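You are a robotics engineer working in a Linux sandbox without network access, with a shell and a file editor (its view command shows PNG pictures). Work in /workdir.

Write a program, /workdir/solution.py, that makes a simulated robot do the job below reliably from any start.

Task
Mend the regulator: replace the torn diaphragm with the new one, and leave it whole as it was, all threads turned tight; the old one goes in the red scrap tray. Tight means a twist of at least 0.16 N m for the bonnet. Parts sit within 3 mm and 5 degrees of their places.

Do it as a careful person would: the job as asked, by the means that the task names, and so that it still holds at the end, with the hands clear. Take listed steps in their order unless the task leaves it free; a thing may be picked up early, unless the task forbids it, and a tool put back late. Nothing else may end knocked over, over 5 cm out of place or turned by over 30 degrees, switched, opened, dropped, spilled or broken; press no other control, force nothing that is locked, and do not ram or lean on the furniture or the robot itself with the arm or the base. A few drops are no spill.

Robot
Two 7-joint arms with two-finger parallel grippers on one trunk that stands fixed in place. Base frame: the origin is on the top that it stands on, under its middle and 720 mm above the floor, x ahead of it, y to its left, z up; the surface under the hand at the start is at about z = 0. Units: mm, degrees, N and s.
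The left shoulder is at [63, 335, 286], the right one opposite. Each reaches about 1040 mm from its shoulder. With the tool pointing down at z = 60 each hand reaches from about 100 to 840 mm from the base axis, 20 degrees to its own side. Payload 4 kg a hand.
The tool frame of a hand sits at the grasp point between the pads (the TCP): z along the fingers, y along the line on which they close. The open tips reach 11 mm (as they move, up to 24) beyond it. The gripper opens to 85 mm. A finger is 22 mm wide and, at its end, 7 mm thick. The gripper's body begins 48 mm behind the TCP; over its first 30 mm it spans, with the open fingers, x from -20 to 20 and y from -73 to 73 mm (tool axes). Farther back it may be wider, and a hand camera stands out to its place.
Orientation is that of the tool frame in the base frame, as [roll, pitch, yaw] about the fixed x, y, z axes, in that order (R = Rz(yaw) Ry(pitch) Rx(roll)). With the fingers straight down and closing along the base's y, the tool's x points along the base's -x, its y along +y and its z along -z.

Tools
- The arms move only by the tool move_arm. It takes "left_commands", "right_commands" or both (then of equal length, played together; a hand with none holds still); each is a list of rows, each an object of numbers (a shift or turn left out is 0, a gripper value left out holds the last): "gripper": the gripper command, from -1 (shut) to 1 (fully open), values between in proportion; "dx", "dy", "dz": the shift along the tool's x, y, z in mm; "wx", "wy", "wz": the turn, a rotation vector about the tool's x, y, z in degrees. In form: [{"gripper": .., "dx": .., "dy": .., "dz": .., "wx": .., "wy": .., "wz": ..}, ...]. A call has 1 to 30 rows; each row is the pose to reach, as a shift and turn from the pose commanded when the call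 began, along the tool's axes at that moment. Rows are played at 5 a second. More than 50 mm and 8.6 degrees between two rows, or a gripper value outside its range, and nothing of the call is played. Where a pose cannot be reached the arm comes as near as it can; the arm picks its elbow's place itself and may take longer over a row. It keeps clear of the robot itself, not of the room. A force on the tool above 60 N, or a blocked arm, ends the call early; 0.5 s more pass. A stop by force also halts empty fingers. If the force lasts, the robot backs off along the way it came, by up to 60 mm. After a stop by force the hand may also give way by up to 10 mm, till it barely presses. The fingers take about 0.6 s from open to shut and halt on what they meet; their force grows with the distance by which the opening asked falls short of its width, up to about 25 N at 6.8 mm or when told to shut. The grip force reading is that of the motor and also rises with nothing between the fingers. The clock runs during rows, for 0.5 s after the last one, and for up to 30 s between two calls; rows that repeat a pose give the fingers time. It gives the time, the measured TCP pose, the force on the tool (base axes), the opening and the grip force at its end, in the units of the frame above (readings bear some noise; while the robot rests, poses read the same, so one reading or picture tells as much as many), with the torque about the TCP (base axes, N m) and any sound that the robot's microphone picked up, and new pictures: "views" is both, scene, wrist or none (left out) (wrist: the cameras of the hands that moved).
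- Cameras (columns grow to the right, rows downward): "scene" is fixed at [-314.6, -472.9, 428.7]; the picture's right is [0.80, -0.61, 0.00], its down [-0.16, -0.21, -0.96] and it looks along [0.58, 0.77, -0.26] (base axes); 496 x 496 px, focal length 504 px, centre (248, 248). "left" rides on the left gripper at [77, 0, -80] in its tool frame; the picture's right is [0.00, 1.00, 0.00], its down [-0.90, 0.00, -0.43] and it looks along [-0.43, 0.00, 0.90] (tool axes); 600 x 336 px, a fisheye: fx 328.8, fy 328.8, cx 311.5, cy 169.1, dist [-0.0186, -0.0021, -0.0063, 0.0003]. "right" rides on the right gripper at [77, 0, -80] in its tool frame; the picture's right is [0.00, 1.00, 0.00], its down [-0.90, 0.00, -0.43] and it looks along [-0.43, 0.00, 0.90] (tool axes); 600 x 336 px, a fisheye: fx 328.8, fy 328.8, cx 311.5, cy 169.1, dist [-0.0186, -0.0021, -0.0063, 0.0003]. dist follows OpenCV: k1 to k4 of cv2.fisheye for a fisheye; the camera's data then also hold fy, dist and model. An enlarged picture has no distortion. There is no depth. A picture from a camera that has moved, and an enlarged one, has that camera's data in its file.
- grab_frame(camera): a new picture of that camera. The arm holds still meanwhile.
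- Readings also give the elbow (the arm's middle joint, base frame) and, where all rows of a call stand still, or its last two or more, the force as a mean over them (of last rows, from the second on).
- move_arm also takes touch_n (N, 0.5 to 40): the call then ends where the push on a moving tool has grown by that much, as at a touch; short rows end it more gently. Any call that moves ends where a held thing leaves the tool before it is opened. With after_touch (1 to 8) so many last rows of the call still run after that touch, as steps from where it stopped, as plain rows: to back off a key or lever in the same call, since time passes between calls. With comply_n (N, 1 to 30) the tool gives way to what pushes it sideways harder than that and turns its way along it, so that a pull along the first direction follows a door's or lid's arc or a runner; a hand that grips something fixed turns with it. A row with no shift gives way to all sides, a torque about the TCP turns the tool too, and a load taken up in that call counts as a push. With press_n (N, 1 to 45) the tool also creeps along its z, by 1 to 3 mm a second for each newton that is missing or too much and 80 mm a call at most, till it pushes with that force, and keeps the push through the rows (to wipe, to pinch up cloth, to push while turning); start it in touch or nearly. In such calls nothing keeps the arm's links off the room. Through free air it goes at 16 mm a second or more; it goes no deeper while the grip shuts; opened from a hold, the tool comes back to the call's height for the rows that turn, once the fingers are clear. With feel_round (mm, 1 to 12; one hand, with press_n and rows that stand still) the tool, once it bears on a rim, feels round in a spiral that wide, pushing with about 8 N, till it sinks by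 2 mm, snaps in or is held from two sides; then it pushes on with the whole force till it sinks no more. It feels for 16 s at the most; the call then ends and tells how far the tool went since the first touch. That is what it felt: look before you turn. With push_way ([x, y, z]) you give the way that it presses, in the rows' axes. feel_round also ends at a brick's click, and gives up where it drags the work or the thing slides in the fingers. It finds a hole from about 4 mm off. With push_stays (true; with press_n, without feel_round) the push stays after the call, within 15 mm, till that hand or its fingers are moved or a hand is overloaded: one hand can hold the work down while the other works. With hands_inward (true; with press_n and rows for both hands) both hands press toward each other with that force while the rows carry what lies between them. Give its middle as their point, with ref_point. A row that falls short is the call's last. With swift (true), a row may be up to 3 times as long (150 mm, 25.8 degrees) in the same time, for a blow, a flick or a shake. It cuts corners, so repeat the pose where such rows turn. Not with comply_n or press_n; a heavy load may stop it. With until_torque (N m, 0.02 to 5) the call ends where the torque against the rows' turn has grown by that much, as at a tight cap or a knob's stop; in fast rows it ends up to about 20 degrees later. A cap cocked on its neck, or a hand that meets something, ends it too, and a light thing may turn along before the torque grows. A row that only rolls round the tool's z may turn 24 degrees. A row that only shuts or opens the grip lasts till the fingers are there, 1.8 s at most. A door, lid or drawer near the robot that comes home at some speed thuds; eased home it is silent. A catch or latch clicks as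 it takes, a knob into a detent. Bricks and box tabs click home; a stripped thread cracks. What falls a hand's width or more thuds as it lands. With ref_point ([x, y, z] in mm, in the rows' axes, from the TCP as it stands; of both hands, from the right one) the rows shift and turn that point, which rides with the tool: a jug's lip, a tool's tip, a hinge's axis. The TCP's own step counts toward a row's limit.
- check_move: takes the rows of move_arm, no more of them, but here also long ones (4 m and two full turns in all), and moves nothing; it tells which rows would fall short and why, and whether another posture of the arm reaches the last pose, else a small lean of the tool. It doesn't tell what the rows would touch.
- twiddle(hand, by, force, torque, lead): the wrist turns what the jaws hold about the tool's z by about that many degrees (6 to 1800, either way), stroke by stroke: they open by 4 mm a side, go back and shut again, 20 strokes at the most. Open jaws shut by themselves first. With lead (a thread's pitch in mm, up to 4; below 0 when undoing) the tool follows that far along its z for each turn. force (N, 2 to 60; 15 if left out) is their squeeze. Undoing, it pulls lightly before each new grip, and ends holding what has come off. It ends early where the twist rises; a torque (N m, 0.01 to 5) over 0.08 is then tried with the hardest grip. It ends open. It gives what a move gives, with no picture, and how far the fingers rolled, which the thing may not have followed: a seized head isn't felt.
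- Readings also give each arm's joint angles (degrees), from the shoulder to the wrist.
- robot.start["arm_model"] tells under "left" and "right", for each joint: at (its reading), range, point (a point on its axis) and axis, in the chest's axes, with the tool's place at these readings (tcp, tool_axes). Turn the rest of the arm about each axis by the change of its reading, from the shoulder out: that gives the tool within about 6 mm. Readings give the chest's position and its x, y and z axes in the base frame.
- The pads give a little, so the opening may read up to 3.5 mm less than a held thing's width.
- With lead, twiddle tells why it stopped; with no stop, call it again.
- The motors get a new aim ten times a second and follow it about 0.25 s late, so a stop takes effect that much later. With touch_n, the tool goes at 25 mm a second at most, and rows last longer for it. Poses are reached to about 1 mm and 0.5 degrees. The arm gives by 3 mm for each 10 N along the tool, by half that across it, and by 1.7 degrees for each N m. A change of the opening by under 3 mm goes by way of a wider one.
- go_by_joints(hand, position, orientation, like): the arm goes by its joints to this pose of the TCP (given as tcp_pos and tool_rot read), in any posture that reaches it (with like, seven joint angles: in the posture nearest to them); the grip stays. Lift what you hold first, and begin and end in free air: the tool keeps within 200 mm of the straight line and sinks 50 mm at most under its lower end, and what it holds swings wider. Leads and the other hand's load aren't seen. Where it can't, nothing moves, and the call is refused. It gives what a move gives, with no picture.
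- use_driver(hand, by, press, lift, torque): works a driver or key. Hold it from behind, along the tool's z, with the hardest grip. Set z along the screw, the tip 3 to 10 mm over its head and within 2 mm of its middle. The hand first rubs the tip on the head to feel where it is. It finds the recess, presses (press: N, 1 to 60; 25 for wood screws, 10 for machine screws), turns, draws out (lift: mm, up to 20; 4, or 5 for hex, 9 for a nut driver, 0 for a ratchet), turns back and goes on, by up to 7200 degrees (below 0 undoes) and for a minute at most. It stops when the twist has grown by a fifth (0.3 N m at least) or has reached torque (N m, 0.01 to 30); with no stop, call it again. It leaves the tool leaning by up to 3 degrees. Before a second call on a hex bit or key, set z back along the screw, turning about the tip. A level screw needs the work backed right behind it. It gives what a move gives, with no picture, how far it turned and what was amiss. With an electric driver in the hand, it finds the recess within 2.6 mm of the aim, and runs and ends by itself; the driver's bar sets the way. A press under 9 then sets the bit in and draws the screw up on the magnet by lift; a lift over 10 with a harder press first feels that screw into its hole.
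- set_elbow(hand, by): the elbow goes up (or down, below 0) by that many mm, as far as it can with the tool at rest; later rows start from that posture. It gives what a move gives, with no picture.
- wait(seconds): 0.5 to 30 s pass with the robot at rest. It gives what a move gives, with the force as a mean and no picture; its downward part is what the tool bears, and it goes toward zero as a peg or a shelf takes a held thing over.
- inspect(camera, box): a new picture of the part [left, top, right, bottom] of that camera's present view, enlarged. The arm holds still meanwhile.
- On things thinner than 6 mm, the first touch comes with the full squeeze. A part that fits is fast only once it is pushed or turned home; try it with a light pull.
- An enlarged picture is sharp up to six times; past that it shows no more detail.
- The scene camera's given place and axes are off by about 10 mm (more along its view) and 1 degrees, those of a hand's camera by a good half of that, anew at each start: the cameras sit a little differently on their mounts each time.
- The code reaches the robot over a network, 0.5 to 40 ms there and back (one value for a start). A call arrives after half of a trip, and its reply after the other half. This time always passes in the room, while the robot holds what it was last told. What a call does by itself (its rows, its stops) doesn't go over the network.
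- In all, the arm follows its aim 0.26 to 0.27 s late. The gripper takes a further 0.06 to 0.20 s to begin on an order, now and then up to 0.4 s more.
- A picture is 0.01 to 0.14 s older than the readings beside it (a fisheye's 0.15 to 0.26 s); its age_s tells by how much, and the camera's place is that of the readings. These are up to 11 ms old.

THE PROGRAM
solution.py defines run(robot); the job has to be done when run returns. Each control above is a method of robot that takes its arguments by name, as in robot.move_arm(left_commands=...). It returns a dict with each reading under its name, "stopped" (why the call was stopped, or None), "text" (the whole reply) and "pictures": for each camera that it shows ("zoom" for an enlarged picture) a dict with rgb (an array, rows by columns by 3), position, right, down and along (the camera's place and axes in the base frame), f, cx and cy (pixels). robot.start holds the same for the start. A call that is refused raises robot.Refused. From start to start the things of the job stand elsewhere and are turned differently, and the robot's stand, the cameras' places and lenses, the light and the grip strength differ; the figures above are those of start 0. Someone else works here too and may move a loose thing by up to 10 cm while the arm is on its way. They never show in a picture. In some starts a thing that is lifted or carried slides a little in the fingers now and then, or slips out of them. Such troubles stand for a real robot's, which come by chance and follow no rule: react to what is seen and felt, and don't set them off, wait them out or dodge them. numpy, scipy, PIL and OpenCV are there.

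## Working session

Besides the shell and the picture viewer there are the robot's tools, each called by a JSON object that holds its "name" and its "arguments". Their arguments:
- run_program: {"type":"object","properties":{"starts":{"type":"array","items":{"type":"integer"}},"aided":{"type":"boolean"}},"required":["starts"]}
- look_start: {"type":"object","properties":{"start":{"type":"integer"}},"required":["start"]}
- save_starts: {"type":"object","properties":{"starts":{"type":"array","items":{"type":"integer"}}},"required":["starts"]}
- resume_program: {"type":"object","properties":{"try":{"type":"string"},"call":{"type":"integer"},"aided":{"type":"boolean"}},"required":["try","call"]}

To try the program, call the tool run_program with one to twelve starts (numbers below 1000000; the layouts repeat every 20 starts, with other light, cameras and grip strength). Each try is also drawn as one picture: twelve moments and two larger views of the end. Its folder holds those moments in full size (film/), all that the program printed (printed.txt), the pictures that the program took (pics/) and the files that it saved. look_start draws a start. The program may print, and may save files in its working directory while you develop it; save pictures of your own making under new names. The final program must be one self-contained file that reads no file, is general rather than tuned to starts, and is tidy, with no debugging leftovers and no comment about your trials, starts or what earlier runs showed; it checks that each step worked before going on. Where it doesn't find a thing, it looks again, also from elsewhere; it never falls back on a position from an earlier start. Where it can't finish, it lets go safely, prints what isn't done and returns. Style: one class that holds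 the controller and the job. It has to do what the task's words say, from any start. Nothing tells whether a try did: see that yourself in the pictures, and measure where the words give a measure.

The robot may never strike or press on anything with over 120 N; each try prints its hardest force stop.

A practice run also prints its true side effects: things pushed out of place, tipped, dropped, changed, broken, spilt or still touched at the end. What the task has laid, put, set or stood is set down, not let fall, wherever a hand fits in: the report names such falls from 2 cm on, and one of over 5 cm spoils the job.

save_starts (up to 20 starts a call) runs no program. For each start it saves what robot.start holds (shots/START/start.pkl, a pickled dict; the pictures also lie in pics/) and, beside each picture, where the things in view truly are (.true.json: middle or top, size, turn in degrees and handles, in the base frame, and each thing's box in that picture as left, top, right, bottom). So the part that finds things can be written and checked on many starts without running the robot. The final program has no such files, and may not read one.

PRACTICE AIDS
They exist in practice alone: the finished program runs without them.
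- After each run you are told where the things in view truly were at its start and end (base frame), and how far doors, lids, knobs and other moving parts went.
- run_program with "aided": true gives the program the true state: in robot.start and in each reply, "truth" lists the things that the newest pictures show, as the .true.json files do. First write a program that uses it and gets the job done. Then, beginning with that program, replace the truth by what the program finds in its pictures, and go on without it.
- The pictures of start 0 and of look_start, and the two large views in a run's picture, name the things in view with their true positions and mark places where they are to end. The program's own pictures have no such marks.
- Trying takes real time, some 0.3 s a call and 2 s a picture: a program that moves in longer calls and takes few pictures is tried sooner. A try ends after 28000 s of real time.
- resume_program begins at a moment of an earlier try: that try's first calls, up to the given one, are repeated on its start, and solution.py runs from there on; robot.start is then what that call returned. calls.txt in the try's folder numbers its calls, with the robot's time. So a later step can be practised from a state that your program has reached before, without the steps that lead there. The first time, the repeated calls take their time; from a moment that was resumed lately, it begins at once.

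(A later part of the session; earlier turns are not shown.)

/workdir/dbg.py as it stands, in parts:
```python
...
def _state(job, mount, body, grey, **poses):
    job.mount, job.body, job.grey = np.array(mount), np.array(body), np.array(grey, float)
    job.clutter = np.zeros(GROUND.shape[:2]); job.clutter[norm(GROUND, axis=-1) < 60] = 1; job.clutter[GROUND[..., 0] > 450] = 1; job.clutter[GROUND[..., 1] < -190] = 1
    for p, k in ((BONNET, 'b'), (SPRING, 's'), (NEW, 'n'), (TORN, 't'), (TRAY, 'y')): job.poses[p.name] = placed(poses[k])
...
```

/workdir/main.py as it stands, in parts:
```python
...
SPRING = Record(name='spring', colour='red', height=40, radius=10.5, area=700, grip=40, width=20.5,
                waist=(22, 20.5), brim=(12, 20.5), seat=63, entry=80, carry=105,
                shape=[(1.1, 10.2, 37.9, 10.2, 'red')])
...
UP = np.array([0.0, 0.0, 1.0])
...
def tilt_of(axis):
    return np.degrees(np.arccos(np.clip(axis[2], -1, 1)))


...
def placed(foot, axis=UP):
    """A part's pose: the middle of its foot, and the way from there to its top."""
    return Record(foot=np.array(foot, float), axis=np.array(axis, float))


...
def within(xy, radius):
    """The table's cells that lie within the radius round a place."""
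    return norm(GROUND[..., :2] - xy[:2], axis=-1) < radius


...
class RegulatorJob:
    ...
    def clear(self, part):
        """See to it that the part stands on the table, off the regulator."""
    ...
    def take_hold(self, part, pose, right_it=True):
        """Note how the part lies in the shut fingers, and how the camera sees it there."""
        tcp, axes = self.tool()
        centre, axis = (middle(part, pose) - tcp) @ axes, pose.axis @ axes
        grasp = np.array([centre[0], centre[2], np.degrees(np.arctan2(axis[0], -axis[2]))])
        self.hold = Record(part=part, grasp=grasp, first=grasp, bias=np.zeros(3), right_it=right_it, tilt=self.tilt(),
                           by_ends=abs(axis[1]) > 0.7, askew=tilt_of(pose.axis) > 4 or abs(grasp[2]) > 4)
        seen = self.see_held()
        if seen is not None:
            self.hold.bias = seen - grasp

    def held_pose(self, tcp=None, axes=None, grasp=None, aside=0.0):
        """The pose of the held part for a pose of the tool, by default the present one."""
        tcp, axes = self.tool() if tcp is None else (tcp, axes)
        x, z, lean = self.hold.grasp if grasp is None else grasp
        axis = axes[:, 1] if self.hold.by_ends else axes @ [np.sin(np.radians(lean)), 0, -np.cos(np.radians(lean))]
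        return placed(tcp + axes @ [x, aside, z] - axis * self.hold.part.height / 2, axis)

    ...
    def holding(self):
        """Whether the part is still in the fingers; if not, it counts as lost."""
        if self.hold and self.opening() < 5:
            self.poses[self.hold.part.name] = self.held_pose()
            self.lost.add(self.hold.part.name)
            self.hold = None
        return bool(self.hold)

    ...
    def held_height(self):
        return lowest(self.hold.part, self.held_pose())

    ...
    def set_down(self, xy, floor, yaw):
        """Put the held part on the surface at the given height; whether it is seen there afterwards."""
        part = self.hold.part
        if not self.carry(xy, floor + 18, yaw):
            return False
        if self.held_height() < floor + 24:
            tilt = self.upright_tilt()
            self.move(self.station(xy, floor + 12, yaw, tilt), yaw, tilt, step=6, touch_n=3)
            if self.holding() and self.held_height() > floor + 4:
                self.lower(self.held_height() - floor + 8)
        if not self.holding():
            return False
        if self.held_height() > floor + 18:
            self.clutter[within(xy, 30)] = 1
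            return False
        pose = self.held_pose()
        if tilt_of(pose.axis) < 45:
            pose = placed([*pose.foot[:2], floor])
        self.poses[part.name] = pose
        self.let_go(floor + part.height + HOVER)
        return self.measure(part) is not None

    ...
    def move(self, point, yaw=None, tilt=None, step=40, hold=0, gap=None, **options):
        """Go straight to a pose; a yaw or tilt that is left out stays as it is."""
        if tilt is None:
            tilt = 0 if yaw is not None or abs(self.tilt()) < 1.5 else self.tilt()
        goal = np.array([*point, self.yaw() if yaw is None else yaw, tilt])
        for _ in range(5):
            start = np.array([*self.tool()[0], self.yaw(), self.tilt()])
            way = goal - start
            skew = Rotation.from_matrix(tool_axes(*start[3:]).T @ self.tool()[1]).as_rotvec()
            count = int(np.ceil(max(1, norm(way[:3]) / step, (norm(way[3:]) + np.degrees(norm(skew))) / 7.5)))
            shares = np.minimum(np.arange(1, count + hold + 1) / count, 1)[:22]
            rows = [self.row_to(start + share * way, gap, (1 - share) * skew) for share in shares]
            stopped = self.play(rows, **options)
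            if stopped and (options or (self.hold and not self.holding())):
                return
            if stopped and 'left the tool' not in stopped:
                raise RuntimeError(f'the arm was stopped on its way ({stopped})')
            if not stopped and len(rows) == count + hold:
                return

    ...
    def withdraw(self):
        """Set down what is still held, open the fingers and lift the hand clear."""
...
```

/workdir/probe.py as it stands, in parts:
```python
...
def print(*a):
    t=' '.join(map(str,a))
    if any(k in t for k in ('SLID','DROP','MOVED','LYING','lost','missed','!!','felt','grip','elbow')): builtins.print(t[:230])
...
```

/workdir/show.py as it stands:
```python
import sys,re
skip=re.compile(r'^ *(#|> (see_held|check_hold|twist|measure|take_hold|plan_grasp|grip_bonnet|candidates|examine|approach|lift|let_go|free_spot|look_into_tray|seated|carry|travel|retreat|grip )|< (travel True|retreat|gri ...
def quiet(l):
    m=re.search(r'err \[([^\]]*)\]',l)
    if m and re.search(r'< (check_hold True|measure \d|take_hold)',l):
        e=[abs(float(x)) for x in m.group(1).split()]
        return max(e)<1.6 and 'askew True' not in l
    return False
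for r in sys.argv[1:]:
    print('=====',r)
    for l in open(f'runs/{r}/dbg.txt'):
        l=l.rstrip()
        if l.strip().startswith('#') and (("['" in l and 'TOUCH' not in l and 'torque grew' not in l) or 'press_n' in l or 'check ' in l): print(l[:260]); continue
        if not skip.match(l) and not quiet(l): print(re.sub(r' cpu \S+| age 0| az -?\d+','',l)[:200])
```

```bash
cd /workdir; python show.py 034_start3 | cut -c1-220 | tail -120
```

```text
  > set_down [330.  -5.] 0 -129.25
  < set_down True
  > locate bonnet
  < locate <[329.2  -3.7   0. ] tilt 0>
< clear None
> clear spring
  > locate spring
  < locate <[295.1 113.8  63. ] tilt 0>
  > pick spring
    > locate spring
    < locate <[295.1 113.8  63. ] tilt 0>
    < plan_grasp <grasp [295.1 113.8 103. ] twist 15 w20 tilt 0 True>
      < plan_grasp <grasp [295.2 114.1 103. ] twist 15 w20 tilt 0 True>
  < pick True
  < free_spot [[180. 150.] -73.73]
  > set_down [180. 150.] 0 -73.73
  < set_down True
  > locate spring
  < locate <[181.6 149.6   0. ] tilt 0>
< clear None
> pick spring
  > locate spring
  < locate <[181.6 149.6   0. ] tilt 0>
  < plan_grasp <grasp [181.6 149.6  40. ] twist 30 w20 tilt 0 True>
    < plan_grasp <grasp [181.4 149.5  40. ] twist 30 w20 tilt 0 True>
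    < measure 0.29 pose <[181.6 149.2   0. ] tilt 0> TRUE mid [181.0, 151.0, 20.0] tilt 0 err [ 0.6 -1.8  0. ] LK spring 0.95
    < take_hold None pose <[181.4 149.2  -0. ] tilt 0> TRUE mid [181.0, 151.0, 20.0] tilt 0 err [ 0.3 -1.9 -0. ] grasp [-0.5 18.9  0. ] askew False
< pick True
DROP spring at [158. 194.] -> ([163.0, 181.0, 10.0], 90)
> clear spring
  > locate spring
    < examine None RT 0.00
    > search spring
      < candidates [<[161.2 180.3 -21.3] tilt 0 s0.30>]
      < examine <[152.7 196.5  10.5] tilt 90> pose <[152.7 196.5  10.5] tilt 90> TRUE mid [163.0, 181.0, 10.0] tilt 90 err [ 0.8 -1.2  0.4] RT 0.90
    < search <[152.7 196.5  10.5] tilt 90> pose <[152.7 196.5  10.5] tilt 90> TRUE mid [163.0, 181.0, 10.0] tilt 90 err [ 0.8 -1.2  0.4]
  < locate <[152.7 196.5  10.5] tilt 90>
  > pick spring
    > locate spring
    < locate <[152.7 196.5  10.5] tilt 90>
    < plan_grasp <grasp [163.8 179.8  24.1] twist -45 w40 tilt 0 False>
      < plan_grasp <grasp [163.7 180.2  23.8] twist -45 w40 tilt 0 False>
      < take_hold None pose <[152.6 196.8  10.4] tilt 90> TRUE mid [164.0, 180.0, 10.0] tilt 90 err [-0.4  0.1  0.4] grasp [  -0.2   13.  -163.9] askew True
  < pick True
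  < free_spot [[175. 115.] -119.16]
  > set_down [175. 115.] 0 -119.16
        < check_hold True pose <[149.5 195.4 113.7] tilt 90> TRUE mid [161.0, 179.0, 104.0] tilt 90 err [-0.5 -0.3  9.7] grasp [  -0.2   13.  -163.9] askew True
      < check_hold True pose <[160.2 125.7 118. ] tilt 90> TRUE mid [178.0, 116.0, 109.0] tilt 90 err [-0.4 -0.   9. ] grasp [  -0.2   13.  -163.9] askew True
      < check_hold True pose <[157.1 123.7  27.9] tilt 90> TRUE mid [175.0, 114.0, 19.0] tilt 90 err [-0.4 -0.1  9. ] grasp [  -0.2   13.  -163.9] askew True
    < measure 3.23 pose <[159.5 129.1  22. ] tilt 97> TRUE mid [175.0, 115.0, 10.0] tilt 90 err [1.4 3.6 9.6] LK spring 0.82
  < set_down True
  > locate spring
  < locate <[159.5 129.1  22. ] tilt 97>
  > pick spring
    > locate spring
    < locate <[159.5 129.1  22. ] tilt 97>
    < plan_grasp <grasp [168.5 123.5  35.4] twist 71 w20 tilt -25 True>
      < measure 10.36 pose <[182.8 110.2  15.3] tilt 78> TRUE mid [175.0, 115.0, 10.0] tilt 90 err [-8.8  5.5  9.6] LK spring 0.90
      < measure 0.10 pose <[182.7 110.3  15.3] tilt 78> TRUE mid [175.0, 115.0, 10.0] tilt 90 err [-8.9  5.6  9.6] LK spring 0.91
      < plan_grasp <grasp [159.1 125.   33.7] twist 70 w20 tilt -25 True>
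      < measure 5.34 pose <[178.3 113.3  15.1] tilt 77> TRUE mid [175.0, 115.0, 10.0] tilt 90 err [-13.3   8.6   9.6] LK spring 0.85
      < take_hold None pose <[178.2 113.1  15.1] tilt 77> TRUE mid [175.0, 116.0, 10.0] tilt 91 err [-13.4   7.5   9.6] grasp [ 3.6 14.4 52.2] askew True
  < pick True
  < free_spot [[195. 185.] -124.40]
  > set_down [195. 185.] 0 -124.40
        < check_hold True pose <[177.3 112.3 115.6] tilt 77> TRUE mid [174.0, 115.0, 111.0] tilt 91 err [-13.3   7.6   9. ] grasp [ 3.6 14.4 52.2] askew True
      < check_hold True pose <[186.8 173.2 113.8] tilt 52> TRUE mid [190.0, 178.0, 111.0] tilt 116 err [ 5.7  8.2 15.1] grasp [ 3.6 14.4 52.2] askew True
      < check_hold True pose <[194.9 184.6  19.3] tilt 0> TRUE mid [198.0, 189.0, 22.0] tilt 168 err [-3.2 -4.4 17.3] grasp [ 3.6 14.4 52.2] askew True
  < set_down False
  < free_spot [[165. 100.] -63.38]
  > set_down [165. 100.] 0 -63.38
        < check_hold True pose <[196.2 185.6 105. ] tilt 0> TRUE mid [199.0, 190.0, 108.0] tilt 167 err [-2.8 -4.4 17. ] grasp [ 3.6 14.4 52.2] askew True
      < check_hold True pose <[172.1  85.7 114.4] tilt 52> TRUE mid [170.0, 91.0, 112.0] tilt 116 err [-5.   8.8 14.7] grasp [ 3.6 14.4 52.2] askew True
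      < check_hold True pose <[164.1  99.7  19.8] tilt 0> TRUE mid [161.0, 106.0, 22.0] tilt 165 err [ 3.1 -6.2 17.8] grasp [ 3.6 14.4 52.2] askew True
  < set_down False
  < free_spot [[240. -35.] -60.85]
  > set_down [240. -35.] 0 -60.85
        < check_hold True pose <[163.9  98.8 105.2] tilt 0> TRUE mid [161.0, 105.0, 107.0] tilt 165 err [ 2.9 -6.1 18.2] grasp [ 3.6 14.4 52.2] askew True
      < check_hold True pose <[247.9 -47.7 111.4] tilt 52> TRUE mid [245.0, -43.0, 107.0] tilt 114 err [-4.8  9.1 16.8] grasp [ 3.6 14.4 52.2] askew True
      < check_hold True pose <[240.6 -36.1  19.7] tilt 0> TRUE mid [237.0, -30.0, 22.0] tilt 165 err [ 3.6 -6.1 17.7] grasp [ 3.6 14.4 52.2] askew True
  < set_down False
  < free_spot [[385.  55.] -109.78]
  > set_down [385.  55.] 0 -109.78
        < check_hold True pose <[241.3 -36.4 105.6] tilt 0> TRUE mid [238.0, -31.0, 108.0] tilt 165 err [ 3.3 -5.4 17.6] grasp [ 3.6 14.4 52.2] askew True
      < check_hold True pose <[379.8  39.2 112.3] tilt 52> TRUE mid [382.0, 45.0, 108.0] tilt 113 err [ 3.1  9.  16.6] grasp [ 3.6 14.4 52.2] askew True
      < check_hold True pose <[384.7  56.3  30.4] tilt 0> TRUE mid [387.0, 63.0, 33.0] tilt 165 err [-2.3 -6.6 17.4] grasp [ 3.6 14.4 52.2] askew True
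  < set_down False
  < free_spot [[170.   0.] -47.97]
  > set_down [170.   0.] 0 -47.97
        < check_hold True pose <[384.8  55.  105.1] tilt 0> TRUE mid [387.0, 62.0, 107.0] tilt 165 err [-2.2 -7.1 18.1] grasp [ 3.6 14.4 52.2] askew True
      < check_hold True pose <[179.  -13.2 114.1] tilt 52> TRUE mid [175.0, -9.0, 110.0] tilt 113 err [-6.5  7.6 16.4] grasp [ 3.6 14.4 52.2] askew True
      < check_hold True pose <[171.    1.8  19.8] tilt 0> TRUE mid [166.0, 7.0, 22.0] tilt 165 err [ 4.9 -5.2 17.8] grasp [ 3.6 14.4 52.2] askew True
  < set_down False
  < free_spot [[110. 170.] -75.45]
  > set_down [110. 170.] 0 -75.45
        < check_hold True pose <[170.8   3.2 103.8] tilt 0> TRUE mid [166.0, 8.0, 106.0] tilt 165 err [ 4.9 -4.8 17.8] grasp [ 3.6 14.4 52.2] askew True
      < check_hold True pose <[112.8 152.1 112.5] tilt 52> TRUE mid [111.0, 158.0, 108.0] tilt 113 err [-2.2  9.3 16.9] grasp [ 3.6 14.4 52.2] askew True
      < check_hold True pose <[110.7 171.5  19.9] tilt 0> TRUE mid [109.0, 178.0, 22.0] tilt 165 err [ 1.7 -6.5 17.9] grasp [ 3.6 14.4 52.2] askew True
  < set_down False
  < free_spot [[400. -60.] -81.07]
  > set_down [400. -60.] 0 -81.07
        < check_hold True pose <[111.5 171.4 105.5] tilt 0> TRUE mid [110.0, 178.0, 108.0] tilt 165 err [ 1.5 -6.5 17.5] grasp [ 3.6 14.4 52.2] askew True
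      < check_hold True pose <[403.  -75.4 112.8] tilt 52> TRUE mid [402.0, -69.0, 109.0] tilt 113 err [-1.5  9.3 16. ] grasp [ 3.6 14.4 52.2] askew True
      < check_hold True pose <[400.5 -60.1  20. ] tilt 0> TRUE mid [399.0, -54.0, 22.0] tilt 165 err [ 1.5 -6.3 18. ] grasp [ 3.6 14.4 52.2] askew True
  < set_down False
  < free_spot [[305. -95.] -75.60]
  > set_down [305. -95.] 0 -75.60
        < check_hold True pose <[401.6 -59.4 106.4] tilt 0> TRUE mid [400.0, -53.0, 108.0] tilt 165 err [ 1.7 -6.4 18.4] grasp [ 3.6 14.4 52.2] askew True
      < check_hold True pose <[ 308.9 -111.   113.9] tilt 52> TRUE mid [307.0, -105.0, 110.0] tilt 113 err [-2.   9.2 16.3] grasp [ 3.6 14.4 52.2] askew True
      < check_hold True pose <[304.6 -95.7  20. ] tilt 0> TRUE mid [303.0, -89.0, 22.0] tilt 165 err [ 1.7 -6.7 18. ] grasp [ 3.6 14.4 52.2] askew True
  < set_down False
  < free_spot [[275.  25.] -20.75]
  > set_down [275.  25.] 0 -20.75
        < check_hold True pose <[303.5 -95.9 104.3] tilt 0> TRUE mid [302.0, -89.0, 106.0] tilt 165 err [ 1.5 -6.8 18.3] grasp [ 3.6 14.4 52.2] askew True
      < check_hold True pose <[290.6  18.5 114.9] tilt 52> TRUE mid [285.0, 20.0, 111.0] tilt 113 err [-9.1  4.1 16.1] grasp [ 3.6 14.4 52.2] askew True
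      < check_hold True pose <[274.7  25.6  41.8] tilt 0> TRUE mid [268.0, 28.0, 44.0] tilt 165 err [ 6.6 -2.4 17.8] grasp [ 3.6 14.4 52.2] askew True
  < set_down False
   FAIL the spring could not be set aside
> withdraw
< withdraw None
```

```bash
cd /workdir; tail -45 runs/034_start18/dbg.txt | cut -c1-330; cat runs/034_start18/printed.txt | tail -20
```

```text
      < travel True cpu 0.0
      #580 move n5  t567.6 [128.7, 152.6, 191.2] [179.7, -0.3, -47.1] F[-0.3, -0.4, -0.1] T-0.02 op32.8 
      #581 move n17 {'touch_n': 4} t574.3 [90.7, 198.3, 62.9] [-179.9, 25.2, -47.8] F[0.6, 0.6, -0.1] T0.01 op32.8 
    < approach True cpu 0.0
    > grip spring <grasp [ 78.5 209.2  28.4] twist -136 w20 tilt -25 True>
      > measure spring
        #582 inspect pic85
      < measure 0.97 pose <[ 58.4 230.7  10.3] tilt 90 az -47> TRUE mid [71.0, 216.0, 10.0] tilt 90 err [ 0.9 -0.   0.4] age 0 LK spring 0.98 cpu 0.3
      > plan_grasp spring
      < plan_grasp <grasp [ 79.1 208.3  28.6] twist -135 w20 tilt -25 True> cpu 0.0
      #583 move n2  t575.6 [89.8, 196.8, 62.3] [-180.0, 24.7, -47.0] F[-0.3, -0.3, 0.5] T-0.02 op32.8 
      #584 move n10 {'touch_n': 4} t578.2 [81.2, 205.6, 34.3] [-180.0, 24.5, -47.1] F[0.4, 0.4, 0.5] T-0.1 op32.8 ['TOUCH']
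      > measure spring
        #585 inspect pic86
      < measure 0.42 pose <[ 58.8 230.5  10.1] tilt 89 az -47> TRUE mid [71.0, 216.0, 10.0] tilt 90 err [ 1.3 -0.1  0.4] age 0 LK spring 0.97 cpu 0.2
      #586 move n3  t580.1 [80.6, 206.5, 35.3] [-180.0, 24.6, -47.0] F[0.8, 0.7, 1.7] T-0.02 op20.3 
      > take_hold spring <[ 58.8 230.5  10.1] tilt 89 az -47> True
        > see_held 
        < see_held None pose <[ 58.4 230.3  10.1] tilt 89 az -47> TRUE mid [71.0, 216.0, 10.0] tilt 90 err [ 1.1 -0.4  0.4] age 0 grasp [-1.  27.9 64.8] askew True LK spring 0.97 cpu 0.0
      < take_hold None pose <[ 58.4 230.3  10.1] tilt 89 az -47> TRUE mid [71.0, 216.0, 10.0] tilt 90 err [ 1.1 -0.4  0.4] age 0 grasp [-1.  27.9 64.8] askew True cpu 0.0
    < grip True cpu 0.6
  < pick True cpu 0.7
  > free_spot 
  < free_spot [[220.  50.] -52.42] cpu 0.1
  > set_down [220.  50.] 0 -52.42
    > carry [220.  50.] 18 -52.42
      > lift 
        #588 move n4 {'touch_n': 12} t581.5 [80.3, 206.5, 54.7] [-180.0, 24.6, -47.0] F[-0.2, 1.0, 0.2] T0.0 op20.3 
        #589 move n8  t583.8 [81.1, 207.0, 141.6] [-180.0, 24.6, -47.0] F[-0.2, 0.2, -0.6] T0.01 op0.0 ['stopped in row 8 (right hand): the held thing left the tool; the commanded pose is now the measured one']
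        > check_hold 
        < check_hold False cpu 0.0
      < lift False cpu 0.0
    < carry False cpu 0.0
  < set_down False cpu 0.0
  > locate spring
    > examine spring [ 72.6 216.1  20. ]
      #590 chk 'row 3, 4, 5 (row 3: the arm would meet the other arm; short by 59.0 mm and 39.0 degrees; another posture of the arm reach'
      DETOUR to [  98.8  230.6  300.  -151.1    0. ]
      #592 move n4  t585.4 [80.7, 207.8, 299.0] [-179.9, 24.6, -47.0] F[0.5, -0.3, -0.5] T-0.01 op0.0 
      > travel [ 98.8 230.6 300. ] -151.10
        #594 move n13  t587.1 [88.3, 215.2, 300.5] [180.0, 15.8, -19.1] F[-0.4, 0.4, -0.4] T-0.03 op85.2 ['stopped in row 6 (left hand): the arm was blocked (arm near the other arm); the commanded pose is now the measured one']
   FAIL the arm was stopped on its way (stopped in row 6 (left hand): the arm was blocked (arm near the other arm); the commanded pose is now the measured one)
> withdraw 
  #595 move n2  t588.1 [88.8, 215.1, 300.7] [180.0, 15.8, -19.2] F[-0.9, 0.2, 0.2] T-0.02 op85.2 
< withdraw None cpu 0.0
DROP new diaphragm at [ 86. -60.] -> ([80.0, -61.0, 11.0], 0)
   ok 84 s
DROP new diaphragm at [149. 292.] -> ([148.0, 292.0, 11.0], 0)
   ok 88 s
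DROP spring at [ 61. 226.] -> ([71.0, 216.0, 10.0], 90)
   FAIL the arm was stopped on its way (stopped in row 6 (left hand): the arm was blocked (arm near the other arm); the commanded pose is now the measured one)
calls 595 pics 86 clock 588.1
```

```bash
cd /workdir; cat runs/034_start10/printed.txt | tail -20; cat runs/034_start14/printed.txt | tail -20; python ev.py 034 | cut -c1-400
```

```text
DROP bonnet at [  21. -126.] -> ([-10.0, -139.0, 37.0], 0)
   ok 144 s
DROP new diaphragm at [ 99. -66.] -> ([97.0, -66.0, 11.0], 0)
   ok 79 s
DROP bonnet at [ 32. -79.] -> ([-1.0, -79.0, 37.0], 0)
   ok 257 s
DROP new diaphragm at [ 141. -210.] -> ([141.0, -214.0, 11.0], 0)
   ok 79 s
DROP spring at [82. 85.] -> ([92.0, 74.0, 10.0], 90)
   ok 81 s
calls 891 pics 166 clock 1087.8
DROP bonnet at [ 17. -97.] -> ([17.0, -98.0, 37.0], 0)
   ok 125 s
DROP spring at [ 16. -97.] -> ([3.0, -96.0, 10.0], 90)
   ok 139 s
DROP spring at [189. 265.] -> ([219.0, 274.0, 10.0], 90)
   ok 80 s
DROP new diaphragm at [ 24. 233.] -> None
   ok 102 s
DROP new diaphragm at [172. 261.] -> None
   ok 88 s
calls 920 pics 138 clock 964.1
034_start0 Fmax 6 slide:spring[ 2. 16.7 5.3] DROP new diaphragm at  search:new DROP new diaphragm at  search:new slide:new[ 3.3 23.3 -15.2] DROP bonnet at [ 40. 2 search:bonnet detour detour detour slide:bonnet[ 2.1 18.6 -14.9] DROP bonnet at [101. 2 search:bonnet detour DROP bonnet at [ 95. - search:bonnet slide:bonnet[ 2.5 14.9 1.6] | 
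034_start3 Fmax 6 DROP spring at [158. 1 search:spring slide:spring[ -0.2  13. -163.9] ERR[0, 0, 10] ERR[0, 0, 9] ERR[0, 0, 9] ERR[-13, 8, 10] slide:spring[ 3.6 14.4 52.2] ERR[-13, 8, 9] ERR[6, 8, 15] ERR[-3, -4, 17] setF:spring ERR[-3, -4, 17] ERR[-5, 9, 15] ERR[3, -6, 18] setF:spring ERR[3, -6, 18] ERR[-5, 9, 17] ERR[4, -6, 18] setF:spring ERR[3, -5, 18] ERR[3, 9, 17] ERR[-2, -7, 17] setF:spring
034_start7 Fmax 5 slide:spring[ 0.6 18.3 9.9] DROP new diaphragm at  search:new detour detour short#297 short#298 slide:new[-2.8 22.9 15.1] DROP new diaphragm at  search:new detour detour detour detour SLIP:new@#420 sound#420 setF:new search:new DROP bonnet at [-10.   search:bonnet DROP spring at [-5. 87 search:spring slide:spring[-1.5 21.2 65.9] DROP new diaphragm at  search:new | 
034_start8 Fmax 6 DROP new diaphragm at  search:new DROP spring at [120.   search:spring slide:spring[-1.3 20.3 63.7] DROP bonnet at [-10.   search:bonnet short#428 slide:bonnet[-6.2 33.2 -7.1] ERR[0, -6, -15] ERR[-1, -6, -15] ERR[-5, -3, -17] ERR[-8, -5, -15] DROP spring at [-5. 87 search:spring slide:spring[-1.8 19.4 63.9] DROP new diaphragm at  search:new | 
034_start10 Fmax 4 DROP bonnet at [  21.  search:bonnet detour slide:bonnet[ 3.4 25.3 -16.9] detour DROP new diaphragm at  search:new DROP bonnet at [ 32. - search:bonnet detour detour detour detour detour short#622 short#623 short#624 short#625 short#626 short#627 short#628 pickF:bonnet detour detour slide:bonnet[-2.3 23.4 -3.3] ERR[-1, 3, -6] ERR[-1, 3, -6] ERR[-1, -4, -9] ERR[-2, -5, -10] DROP 
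034_start14 Fmax 7 DROP bonnet at [ 17. - search:bonnet detour detour detour detour slide:bonnet[ 1.2 19.2 -2.5] detour detour DROP spring at [ 16. - search:spring detour detour detour slide:spring[-0.5 12.1 23.5] detour slide:spring[-1.8 19.8 64.1] DROP spring at [189. 2 search:spring slide:spring[-2.1 20.3 64.2] DROP new diaphragm at  search:new detour detour detour detour detour slide:new[ 2.6 
034_start16 Fmax 4 DROP new diaphragm at  search:new slide:new[ 3.3 23.6 -14.8] DROP new diaphragm at  search:new DROP bonnet at [88. 57 search:bonnet DROP new diaphragm at  search:new detour DROP new diaphragm at  search:new | 
034_start18 Fmax 7 DROP new diaphragm at  search:new DROP new diaphragm at  search:new slide:new[ 3.2 22.3 -15. ] DROP spring at [ 61. 2 search:spring detour SLIP:spring@#589 setF:spring detour | 
```

```bash
cd /workdir; grep -ho "stopped in row [0-9]* ([a-z ]*): [^;]*" runs/*/dbg.txt | sed 's/row [0-9]*/row N/' | sed 's/[0-9.]\+/N/g' | sort | uniq -c | sort -rn | head -20; cat mkstate.py; cat drop2.py
```

```text
     54 stopped in row N (right hand): the torque grew by the amount asked
     16 stopped in row N (right hand): the held thing left the tool
      4 stopped in row N (right hand): it sank and bears again, or is held from two sides
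      2 stopped in row N (left hand): the arm was blocked (arm near the other arm)
"""python mkstate.py RUN key=x,y,z ... -> a script head that restores the job's state"""
import sys,base64,zlib
from off import *
o=Off(sys.argv[1]); import io,contextlib
with contextlib.redirect_stdout(io.StringIO()): o.calibrate()
j=o.job; z=[k for k in o.keys if 'zoom' in o.files[k]][0]
c=clutter_map([o.view(k) for k in o.keys if k<z])
b=base64.b64encode(zlib.compress((c*100).astype(np.uint8).tobytes())).decode()
P={a.split('=')[0]:[float(x) for x in a.split('=')[1].split(',')] for a in sys.argv[2:]}
print(f'''
def _restore(job):
    import base64, zlib
    _state(job, {j.mount.tolist()}, {j.body.tolist()}, {j.grey.tolist()}, **{P})
    job.clutter = np.frombuffer(zlib.decompress(base64.b64decode('{b}')), np.uint8).reshape(GROUND.shape[:2]) / 100
''')
def _SCRIPT(job, spy):
    rng = np.random.default_rng(int(abs(sum(spy.start['right_tcp_pos']) * 10)) + _SEED)
    events = _EVENTS or [_ALL[i] for i in rng.choice(len(_ALL), _N, replace=False)]
    count, lift = {}, job.lift
    def dropping():
        part = job.hold.part
        if not getattr(job.hold, 'counted', False):
            job.hold.counted = True
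            if not job.hold.askew:
                key = (part.name, int(job.poses[TORN.name] is job.poses[TRAY.name] or norm(job.poses[TORN.name].foot[:2] - job.poses[TRAY.name].foot[:2]) < 5 and part is not TORN))
                if key in events:
                    events.remove(key)
                    h = rng.uniform(8, min(70, part.carry - job.held_height()))
                    job.nudge([0, 0, h], step=5); job.play([row(gap=job.opening() + 5)] * 4); job.play([row(gap=0)] * 3)
                    if job.opening() > 5:
                        job.play([row(gap=job.opening() + 5)] * 2); job.nudge([0, 0, 45], step=15); job.play([row(gap=0)] * 3)
                    job.holding(); seen = {}
                    for c in ('right', 'scene'):
                        for t in spy.grab_frame(camera=c).get('truth') or []: seen[t['name']] = t
                    t = seen.get(_TN[part.name]); msg = f"DROP {key} h{h:.0f} -> {t and (t['centre'], t['tilt'])}"
                    print(msg); _LOG.write(msg + '\n')
                    return False
        return lift()
    job.lift = dropping
    job.run()
_ALL = [('bonnet', 0), ('bonnet', 1), ('spring', 0), ('spring', 1), ('torn diaphragm', 0), ('new diaphragm', 1)]
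_EVENTS = None; _N = 4; _SEED = 0
```

```bash
cd /workdir; python - <<'E'
s=open('main.py').read()
old="""        if self.held_height() > floor + 18:
            self.clutter[within(xy, 30)] = 1
            return False
        pose = self.held_pose()
        if tilt_of(pose.axis) < 45:
            pose = placed([*pose.foot[:2], floor])
        self.poses[part.name] = pose
"""
new="""        # An early touch is something in the way; the same one elsewhere is a part that hangs low.
        early, pose = self.held_height() - floor, self.held_pose()
        if early > 18 and abs(early - self.hold.early) > 3:
            self.hold.early = early
            self.clutter[within(xy, 30)] = 1
            return False
        upright = tilt_of(pose.axis) < 45
        self.poses[part.name] = placed([*pose.foot[:2], floor]) if upright else placed(pose.foot - early * UP, pose.axis)
"""
assert old in s; s=s.replace(old,new)
old="""        upright = tilt_of(pose.axis) < 45
        self.poses[part.name] = placed([*pose.foot[:2], floor]) if upright else placed(pose.foot - early * UP, pose.axis)
"""
new="""        pose.foot[2] -= early
        self.poses[part.name] = placed([*pose.foot[:2], floor]) if tilt_of(pose.axis) < 45 else pose
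"""
s=s.replace(old,new)
old="""                           by_ends=abs(axis[1]) > 0.7, askew=tilt_of(pose.axis) > 4 or abs(grasp[2]) > 4)
"""
new="""                           by_ends=abs(axis[1]) > 0.7, askew=tilt_of(pose.axis) > 4 or abs(grasp[2]) > 4, early=0)
"""
assert old in s; s=s.replace(old,new)
old="""            if stopped and (options or (self.hold and not self.holding())):
                return
"""
new="""            if stopped and (options or 'arm near' in stopped or (self.hold and not self.holding())):
                return
"""
assert old in s; s=s.replace(old,new)
open('main.py','w').write(s)
E
awk 'length>120' main.py; sed -n 585,596p runs/034_start18/calls.txt | cut -c1-200; python mkstate.py 034_start18 b=0,0,0 s=0,0,0 n=0,0,0 t=0,0,0 y=0,0,0 | cut -c1-400; grep -n "calibrate\b\|< locate\|< search\|< seated\|< measure" runs/034_start18/dbg.txt | cut -c1-200 | tail -50
```

```text
585 578.2 s inspect
586 580.1 s move_arm
587 580.2 s check_move
588 581.5 s move_arm
589 583.8 s move_arm
590 583.9 s check_move
591 583.9 s check_move
592 585.4 s move_arm
593 585.5 s check_move
594 587.1 s move_arm
595 588.1 s move_arm
24:  > calibrate [295.  165.4]
49:  < calibrate True mount [-3.4  0.9 -5.5  0.4  0.3 -0.2] body [295.6 165.5] grey [105.5 106.  103.5] TRUE [295.0, 165.0, 88.0] cpu 6.2
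53:  < search <[320.8 330.6   0. ] tilt 0 az 0> pose <[320.8 330.6   0. ] tilt 0 az 0> cpu 0.3
72:  < search <[301.4  75.3   0. ] tilt 0 az 0> pose <[301.4  75.3   0. ] tilt 0 az 0> TRUE mid [301.0, 75.0, 11.0] tilt 0 err [0.4 0.3 0. ] age 0 cpu 2.1
212:    < measure 0.92 pose <[181.2 131.4   0. ] tilt 0 az 0> TRUE mid [181.0, 131.0, 37.0] tilt 0 err [0.2 0.4 0. ] age 0 LK bonnet 0.94 cpu 0.2
215:  < locate <[181.2 131.4   0. ] tilt 0 az 0> cpu 0.0
219:  < locate <[295.6 165.5  63. ] tilt 0 az 0> cpu 0.0
222:    < locate <[295.6 165.5  63. ] tilt 0 az 0> cpu 0.0
236:      < measure 0.10 pose <[295.5 165.4  63. ] tilt 0 az 0> TRUE mid [295.0, 165.0, 83.0] tilt 0 err [0.5 0.4 0. ] age 0 LK spring 0.95 cpu 0.1
243:      < measure 0.46 pose <[295.6 165.   63. ] tilt 0 az 0> TRUE mid [295.0, 165.0, 83.0] tilt 0 err [ 0.6 -0.   0. ] age 0 LK spring 0.96 cpu 0.1
290:    < measure 0.96 pose <[181.4 220.1   0. ] tilt 0 az 0> TRUE mid [180.0, 220.0, 20.0] tilt 0 err [1.4 0.1 0. ] age 0 LK spring 0.96 cpu 0.1
293:  < locate <[181.4 220.1   0. ] tilt 0 az 0> cpu 0.0
297:  < locate <[301.4  75.3   0. ] tilt 0 az 0> cpu 0.0
311:    < measure 0.14 pose <[301.2  75.3   0. ] tilt 0 az 0> TRUE mid [301.0, 75.0, 11.0] tilt 0 err [0.2 0.3 0. ] age 0 LK new 0.94 cpu 0.2
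318:    < measure 0.48 pose <[301.5  74.9   0. ] tilt 0 az 0> TRUE mid [301.0, 75.0, 11.0] tilt 0 err [ 0.5 -0.1  0. ] age 0 LK new 0.92 cpu 0.2
403:    < search <[ 80.8 -60.9   0. ] tilt 0 az 0> pose <[ 80.8 -60.9   0. ] tilt 0 az 0> TRUE mid [80.0, -61.0, 11.0] tilt 0 err [0.8 0.1 0. ] age 0 cpu 3.1
404:  < locate <[ 80.8 -60.9   0. ] tilt 0 az 0> cpu 6.2
408:  < locate <[ 80.8 -60.9   0. ] tilt 0 az 0> cpu 0.0
422:    < measure 0.39 pose <[ 80.5 -61.    0. ] tilt 0 az 0> TRUE mid [80.0, -61.0, 11.0] tilt 0 err [ 0.5 -0.   0. ] age 0 LK new 0.94 cpu 0.2
431:    < measure 0.29 pose <[ 80.7 -61.1   0. ] tilt 0 az 0> TRUE mid [80.0, -61.0, 11.0] tilt 0 err [ 0.7 -0.1  0. ] age 0 LK new 0.94 cpu 0.3
479:  < measure 0.70 pose <[386.3  89.5   0. ] tilt 0 az 0> TRUE mid [386.0, 89.0, 11.0] tilt 0 err [0.3 0.5 0. ] age 0 LK new 0.96 cpu 0.2
483:  < locate <[386.3  89.5   0. ] tilt 0 az 0> cpu 0.0
488:  < locate <[386.3  89.5   0. ] tilt 0 az 0> cpu 0.0
502:    < measure 0.02 pose <[386.3  89.6   0. ] tilt 0 az 0> TRUE mid [386.0, 89.0, 11.0] tilt 0 err [0.3 0.6 0. ] age 0 LK new 0.95 cpu 0.2
513:    < measure 0.08 pose <[386.3  89.5   0. ] tilt 0 az 0> TRUE mid [386.0, 89.0, 11.0] tilt 0 err [0.3 0.5 0. ] age 0 LK new 0.95 cpu 0.2
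621:    < search <[148.9 292.    0. ] tilt 0 az 0> pose <[148.9 292.    0. ] tilt 0 az 0> TRUE mid [148.0, 292.0, 11.0] tilt 0 err [0.9 0.  0. ] age 0 cpu 1.8
622:  < locate <[148.9 292.    0. ] tilt 0 az 0> cpu 5.6
626:  < locate <[148.9 292.    0. ] tilt 0 az 0> cpu 0.0
727:    < measure 0.55 pose <[148.3 292.    0. ] tilt 0 az 0> TRUE mid [148.0, 292.0, 11.0] tilt 0 err [ 0.3 -0.   0. ] age 0 LK new 0.93 cpu 0.2
738:    < measure 0.27 pose <[148.6 291.9   0. ] tilt 0 az 0> TRUE mid [148.0, 292.0, 11.0] tilt 0 err [ 0.6 -0.1  0. ] age 0 LK new 0.92 cpu 0.2
786:  < measure 0.50 pose <[376.   55.8   0. ] tilt 0 az 0> TRUE mid [375.0, 55.0, 11.0] tilt 0 err [1.  0.8 0. ] age 0 LK new 0.96 cpu 0.3
790:  < locate <[376.   55.8   0. ] tilt 0 az 0> cpu 0.0
795:  < locate <[181.4 220.1   0. ] tilt 0 az 0> cpu 0.0
809:    < measure 0.45 pose <[181.  219.8   0. ] tilt 0 az 0> TRUE mid [180.0, 220.0, 20.0] tilt 0 err [ 1.  -0.2  0. ] age 0 LK spring 0.97 cpu 0.2
822:    < measure 0.23 pose <[181.2 219.9   0. ] tilt 0 az 0> TRUE mid [180.0, 220.0, 20.0] tilt 0 err [ 1.2 -0.1  0. ] age 0 LK spring 0.97 cpu 0.1
927:    < search <[ 85.  202.1  10.6] tilt 91 az 133> pose <[ 85.  202.1  10.6] tilt 91 az 133> TRUE mid [71.0, 216.0, 10.0] tilt 90 err [0.5 0.8 0.4] age 0 cpu 4.9
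928:  < locate <[ 85.  202.1  10.6] tilt 91 az 133> cpu 6.7
931:    < locate <[ 85.  202.1  10.6] tilt 91 az 133> cpu 0.0
953:      < measure 0.97 pose <[ 58.4 230.7  10.3] tilt 90 az -47> TRUE mid [71.0, 216.0, 10.0] tilt 90 err [ 0.9 -0.   0.4] age 0 LK spring 0.98 cpu 0.3
960:      < measure 0.42 pose <[ 58.8 230.5  10.1] tilt 89 az -47> TRUE mid [71.0, 216.0, 10.0] tilt 90 err [ 1.3 -0.1  0.4] age 0 LK spring 0.97 cpu 0.2Traceback (most recent call last):
  File "/workdir/mkstate.py", line 5, in <module>
    with contextlib.redirect_stdout(io.StringIO()): o.calibrate()
                                                    ~~~~~~~~~~~^^
  File "/workdir/off.py", line 23, in calibrate
    print(j.find_regulator([s.shot(k) for k in wide if k<zoom[0]]),j.mount,j.body,j.grey)
          ~~~~~~~~~~~~~~~~^^^^^^^^^^^^^^^^^^^^^^^^^^^^^^^^^^^^^^^^
  File "/workdir/main.py", line 936, in find_regulator
    if self.calibrate(pose.foot[:2]):
       ~~~~~~~~~~~~~~^^^^^^^^^^^^^^^
  File "/workdir/main.py", line 950, in calibrate
    self.travel(point, yaw, hold=3)
    ~~~~~~~~~~~^^^^^^^^^^^^^^^^^^^^
  File "/workdir/main.py", line 1230, in travel
    for pose in [*(self.detour([goal], options.get('gap')) or []), goal]:
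                   ~~~~~~~~~~~^^^^^^^^^^^^^^^^^^^^^^^^^^^^
  File "/workdir/main.py", line 1269, in detour
    tcp, yaw, tilt = self.tool()[0], self.yaw(), self.tilt()
                     ~~~~~~~~~^^
  File "/workdir/main.py", line 1177, in tool
    return (np.array(self.reading[f'{hand}_tcp_pos'], float),
                     ^^^^^^^^^^^^
AttributeError: 'RegulatorJob' object has no attribute 'reading'
```

```bash
cd /workdir; cat > r18.py <<'E'

def _SCRIPT(job, spy):
    _state(job, [-3.4,0.9,-5.5,0.4,0.3,-0.2], [295.6,165.5], [105.5,106,103.5], b=[181.2,131.4,0], s=[72.6,216.1,60], n=[376,55.8,0], t=[295.6,165.5,58], y=[320.8,330.6,0])
    job.lost.add('spring')
    job.clear(SPRING)
    print('ok', job.poses['spring'].foot)
    job.withdraw()
E
cat main.py dbg.py r18.py > solution.py
```

```text
(no output)
```

{"name": "resume_program", "arguments": {"try": "034_start18", "call": 594, "aided": true}}

```text
start 18: the program ran to its end; ended at 677 s after 82 calls; force stops 0; side effects: none; picture: runs/035_start18/film.png
truly, at the start (base frame, mm): diaphragm middle [301.0, 75.0, 11.0], turned 74.0 degrees; bonnet middle [295.0, 165.0, 88.0], turned -90.0 degrees; red scrap tray top [320.0, 330.0, 4.0], turned -90.0 degrees; dust cap middle [595.0, 700.0, 355.0], turned 0.0 degrees; regulator leaflet middle [550.0, 202.0, 133.0], turned -97.0 degrees; pulse sensor middle [230.0, -130.0, 28.0], turned -90.0 degrees; gas meter middle [660.0, 685.0, 220.0], turned 0.0 degrees; dust cap middle [725.0, 700.0, 355.0], turned 0.0 degrees; scrap tray middle [320.0, 330.0, 12.0], turned -90.0 degrees
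truly, at the end (base frame, mm): diaphragm middle [375.0, 54.0, 11.0], turned 134.0 degrees; range spring middle [259.0, 50.0, 20.0], turned -35.0 degrees; bonnet middle [181.0, 131.0, 37.0], turned 41.0 degrees; torn diaphragm middle [295.0, 165.0, 69.0], turned -90.0 degrees; red scrap tray top [320.0, 330.0, 4.0], turned -90.0 degrees; pulse sensor middle [230.0, -130.0, 28.0], turned -90.0 degrees; dust cap middle [595.0, 700.0, 355.0], turned 0.0 degrees; regulator leaflet middle [550.0, 202.0, 133.0], turned -97.0 degrees; scrap tray middle [320.0, 330.0, 12.0], turned -90.0 degrees
ok [260.6  51.4   0. ]
calls 80 pics 12 clock 677.2
```

```bash
cd /workdir; cat main.py dbg.py > solution.py
```

```text
(no output)
```

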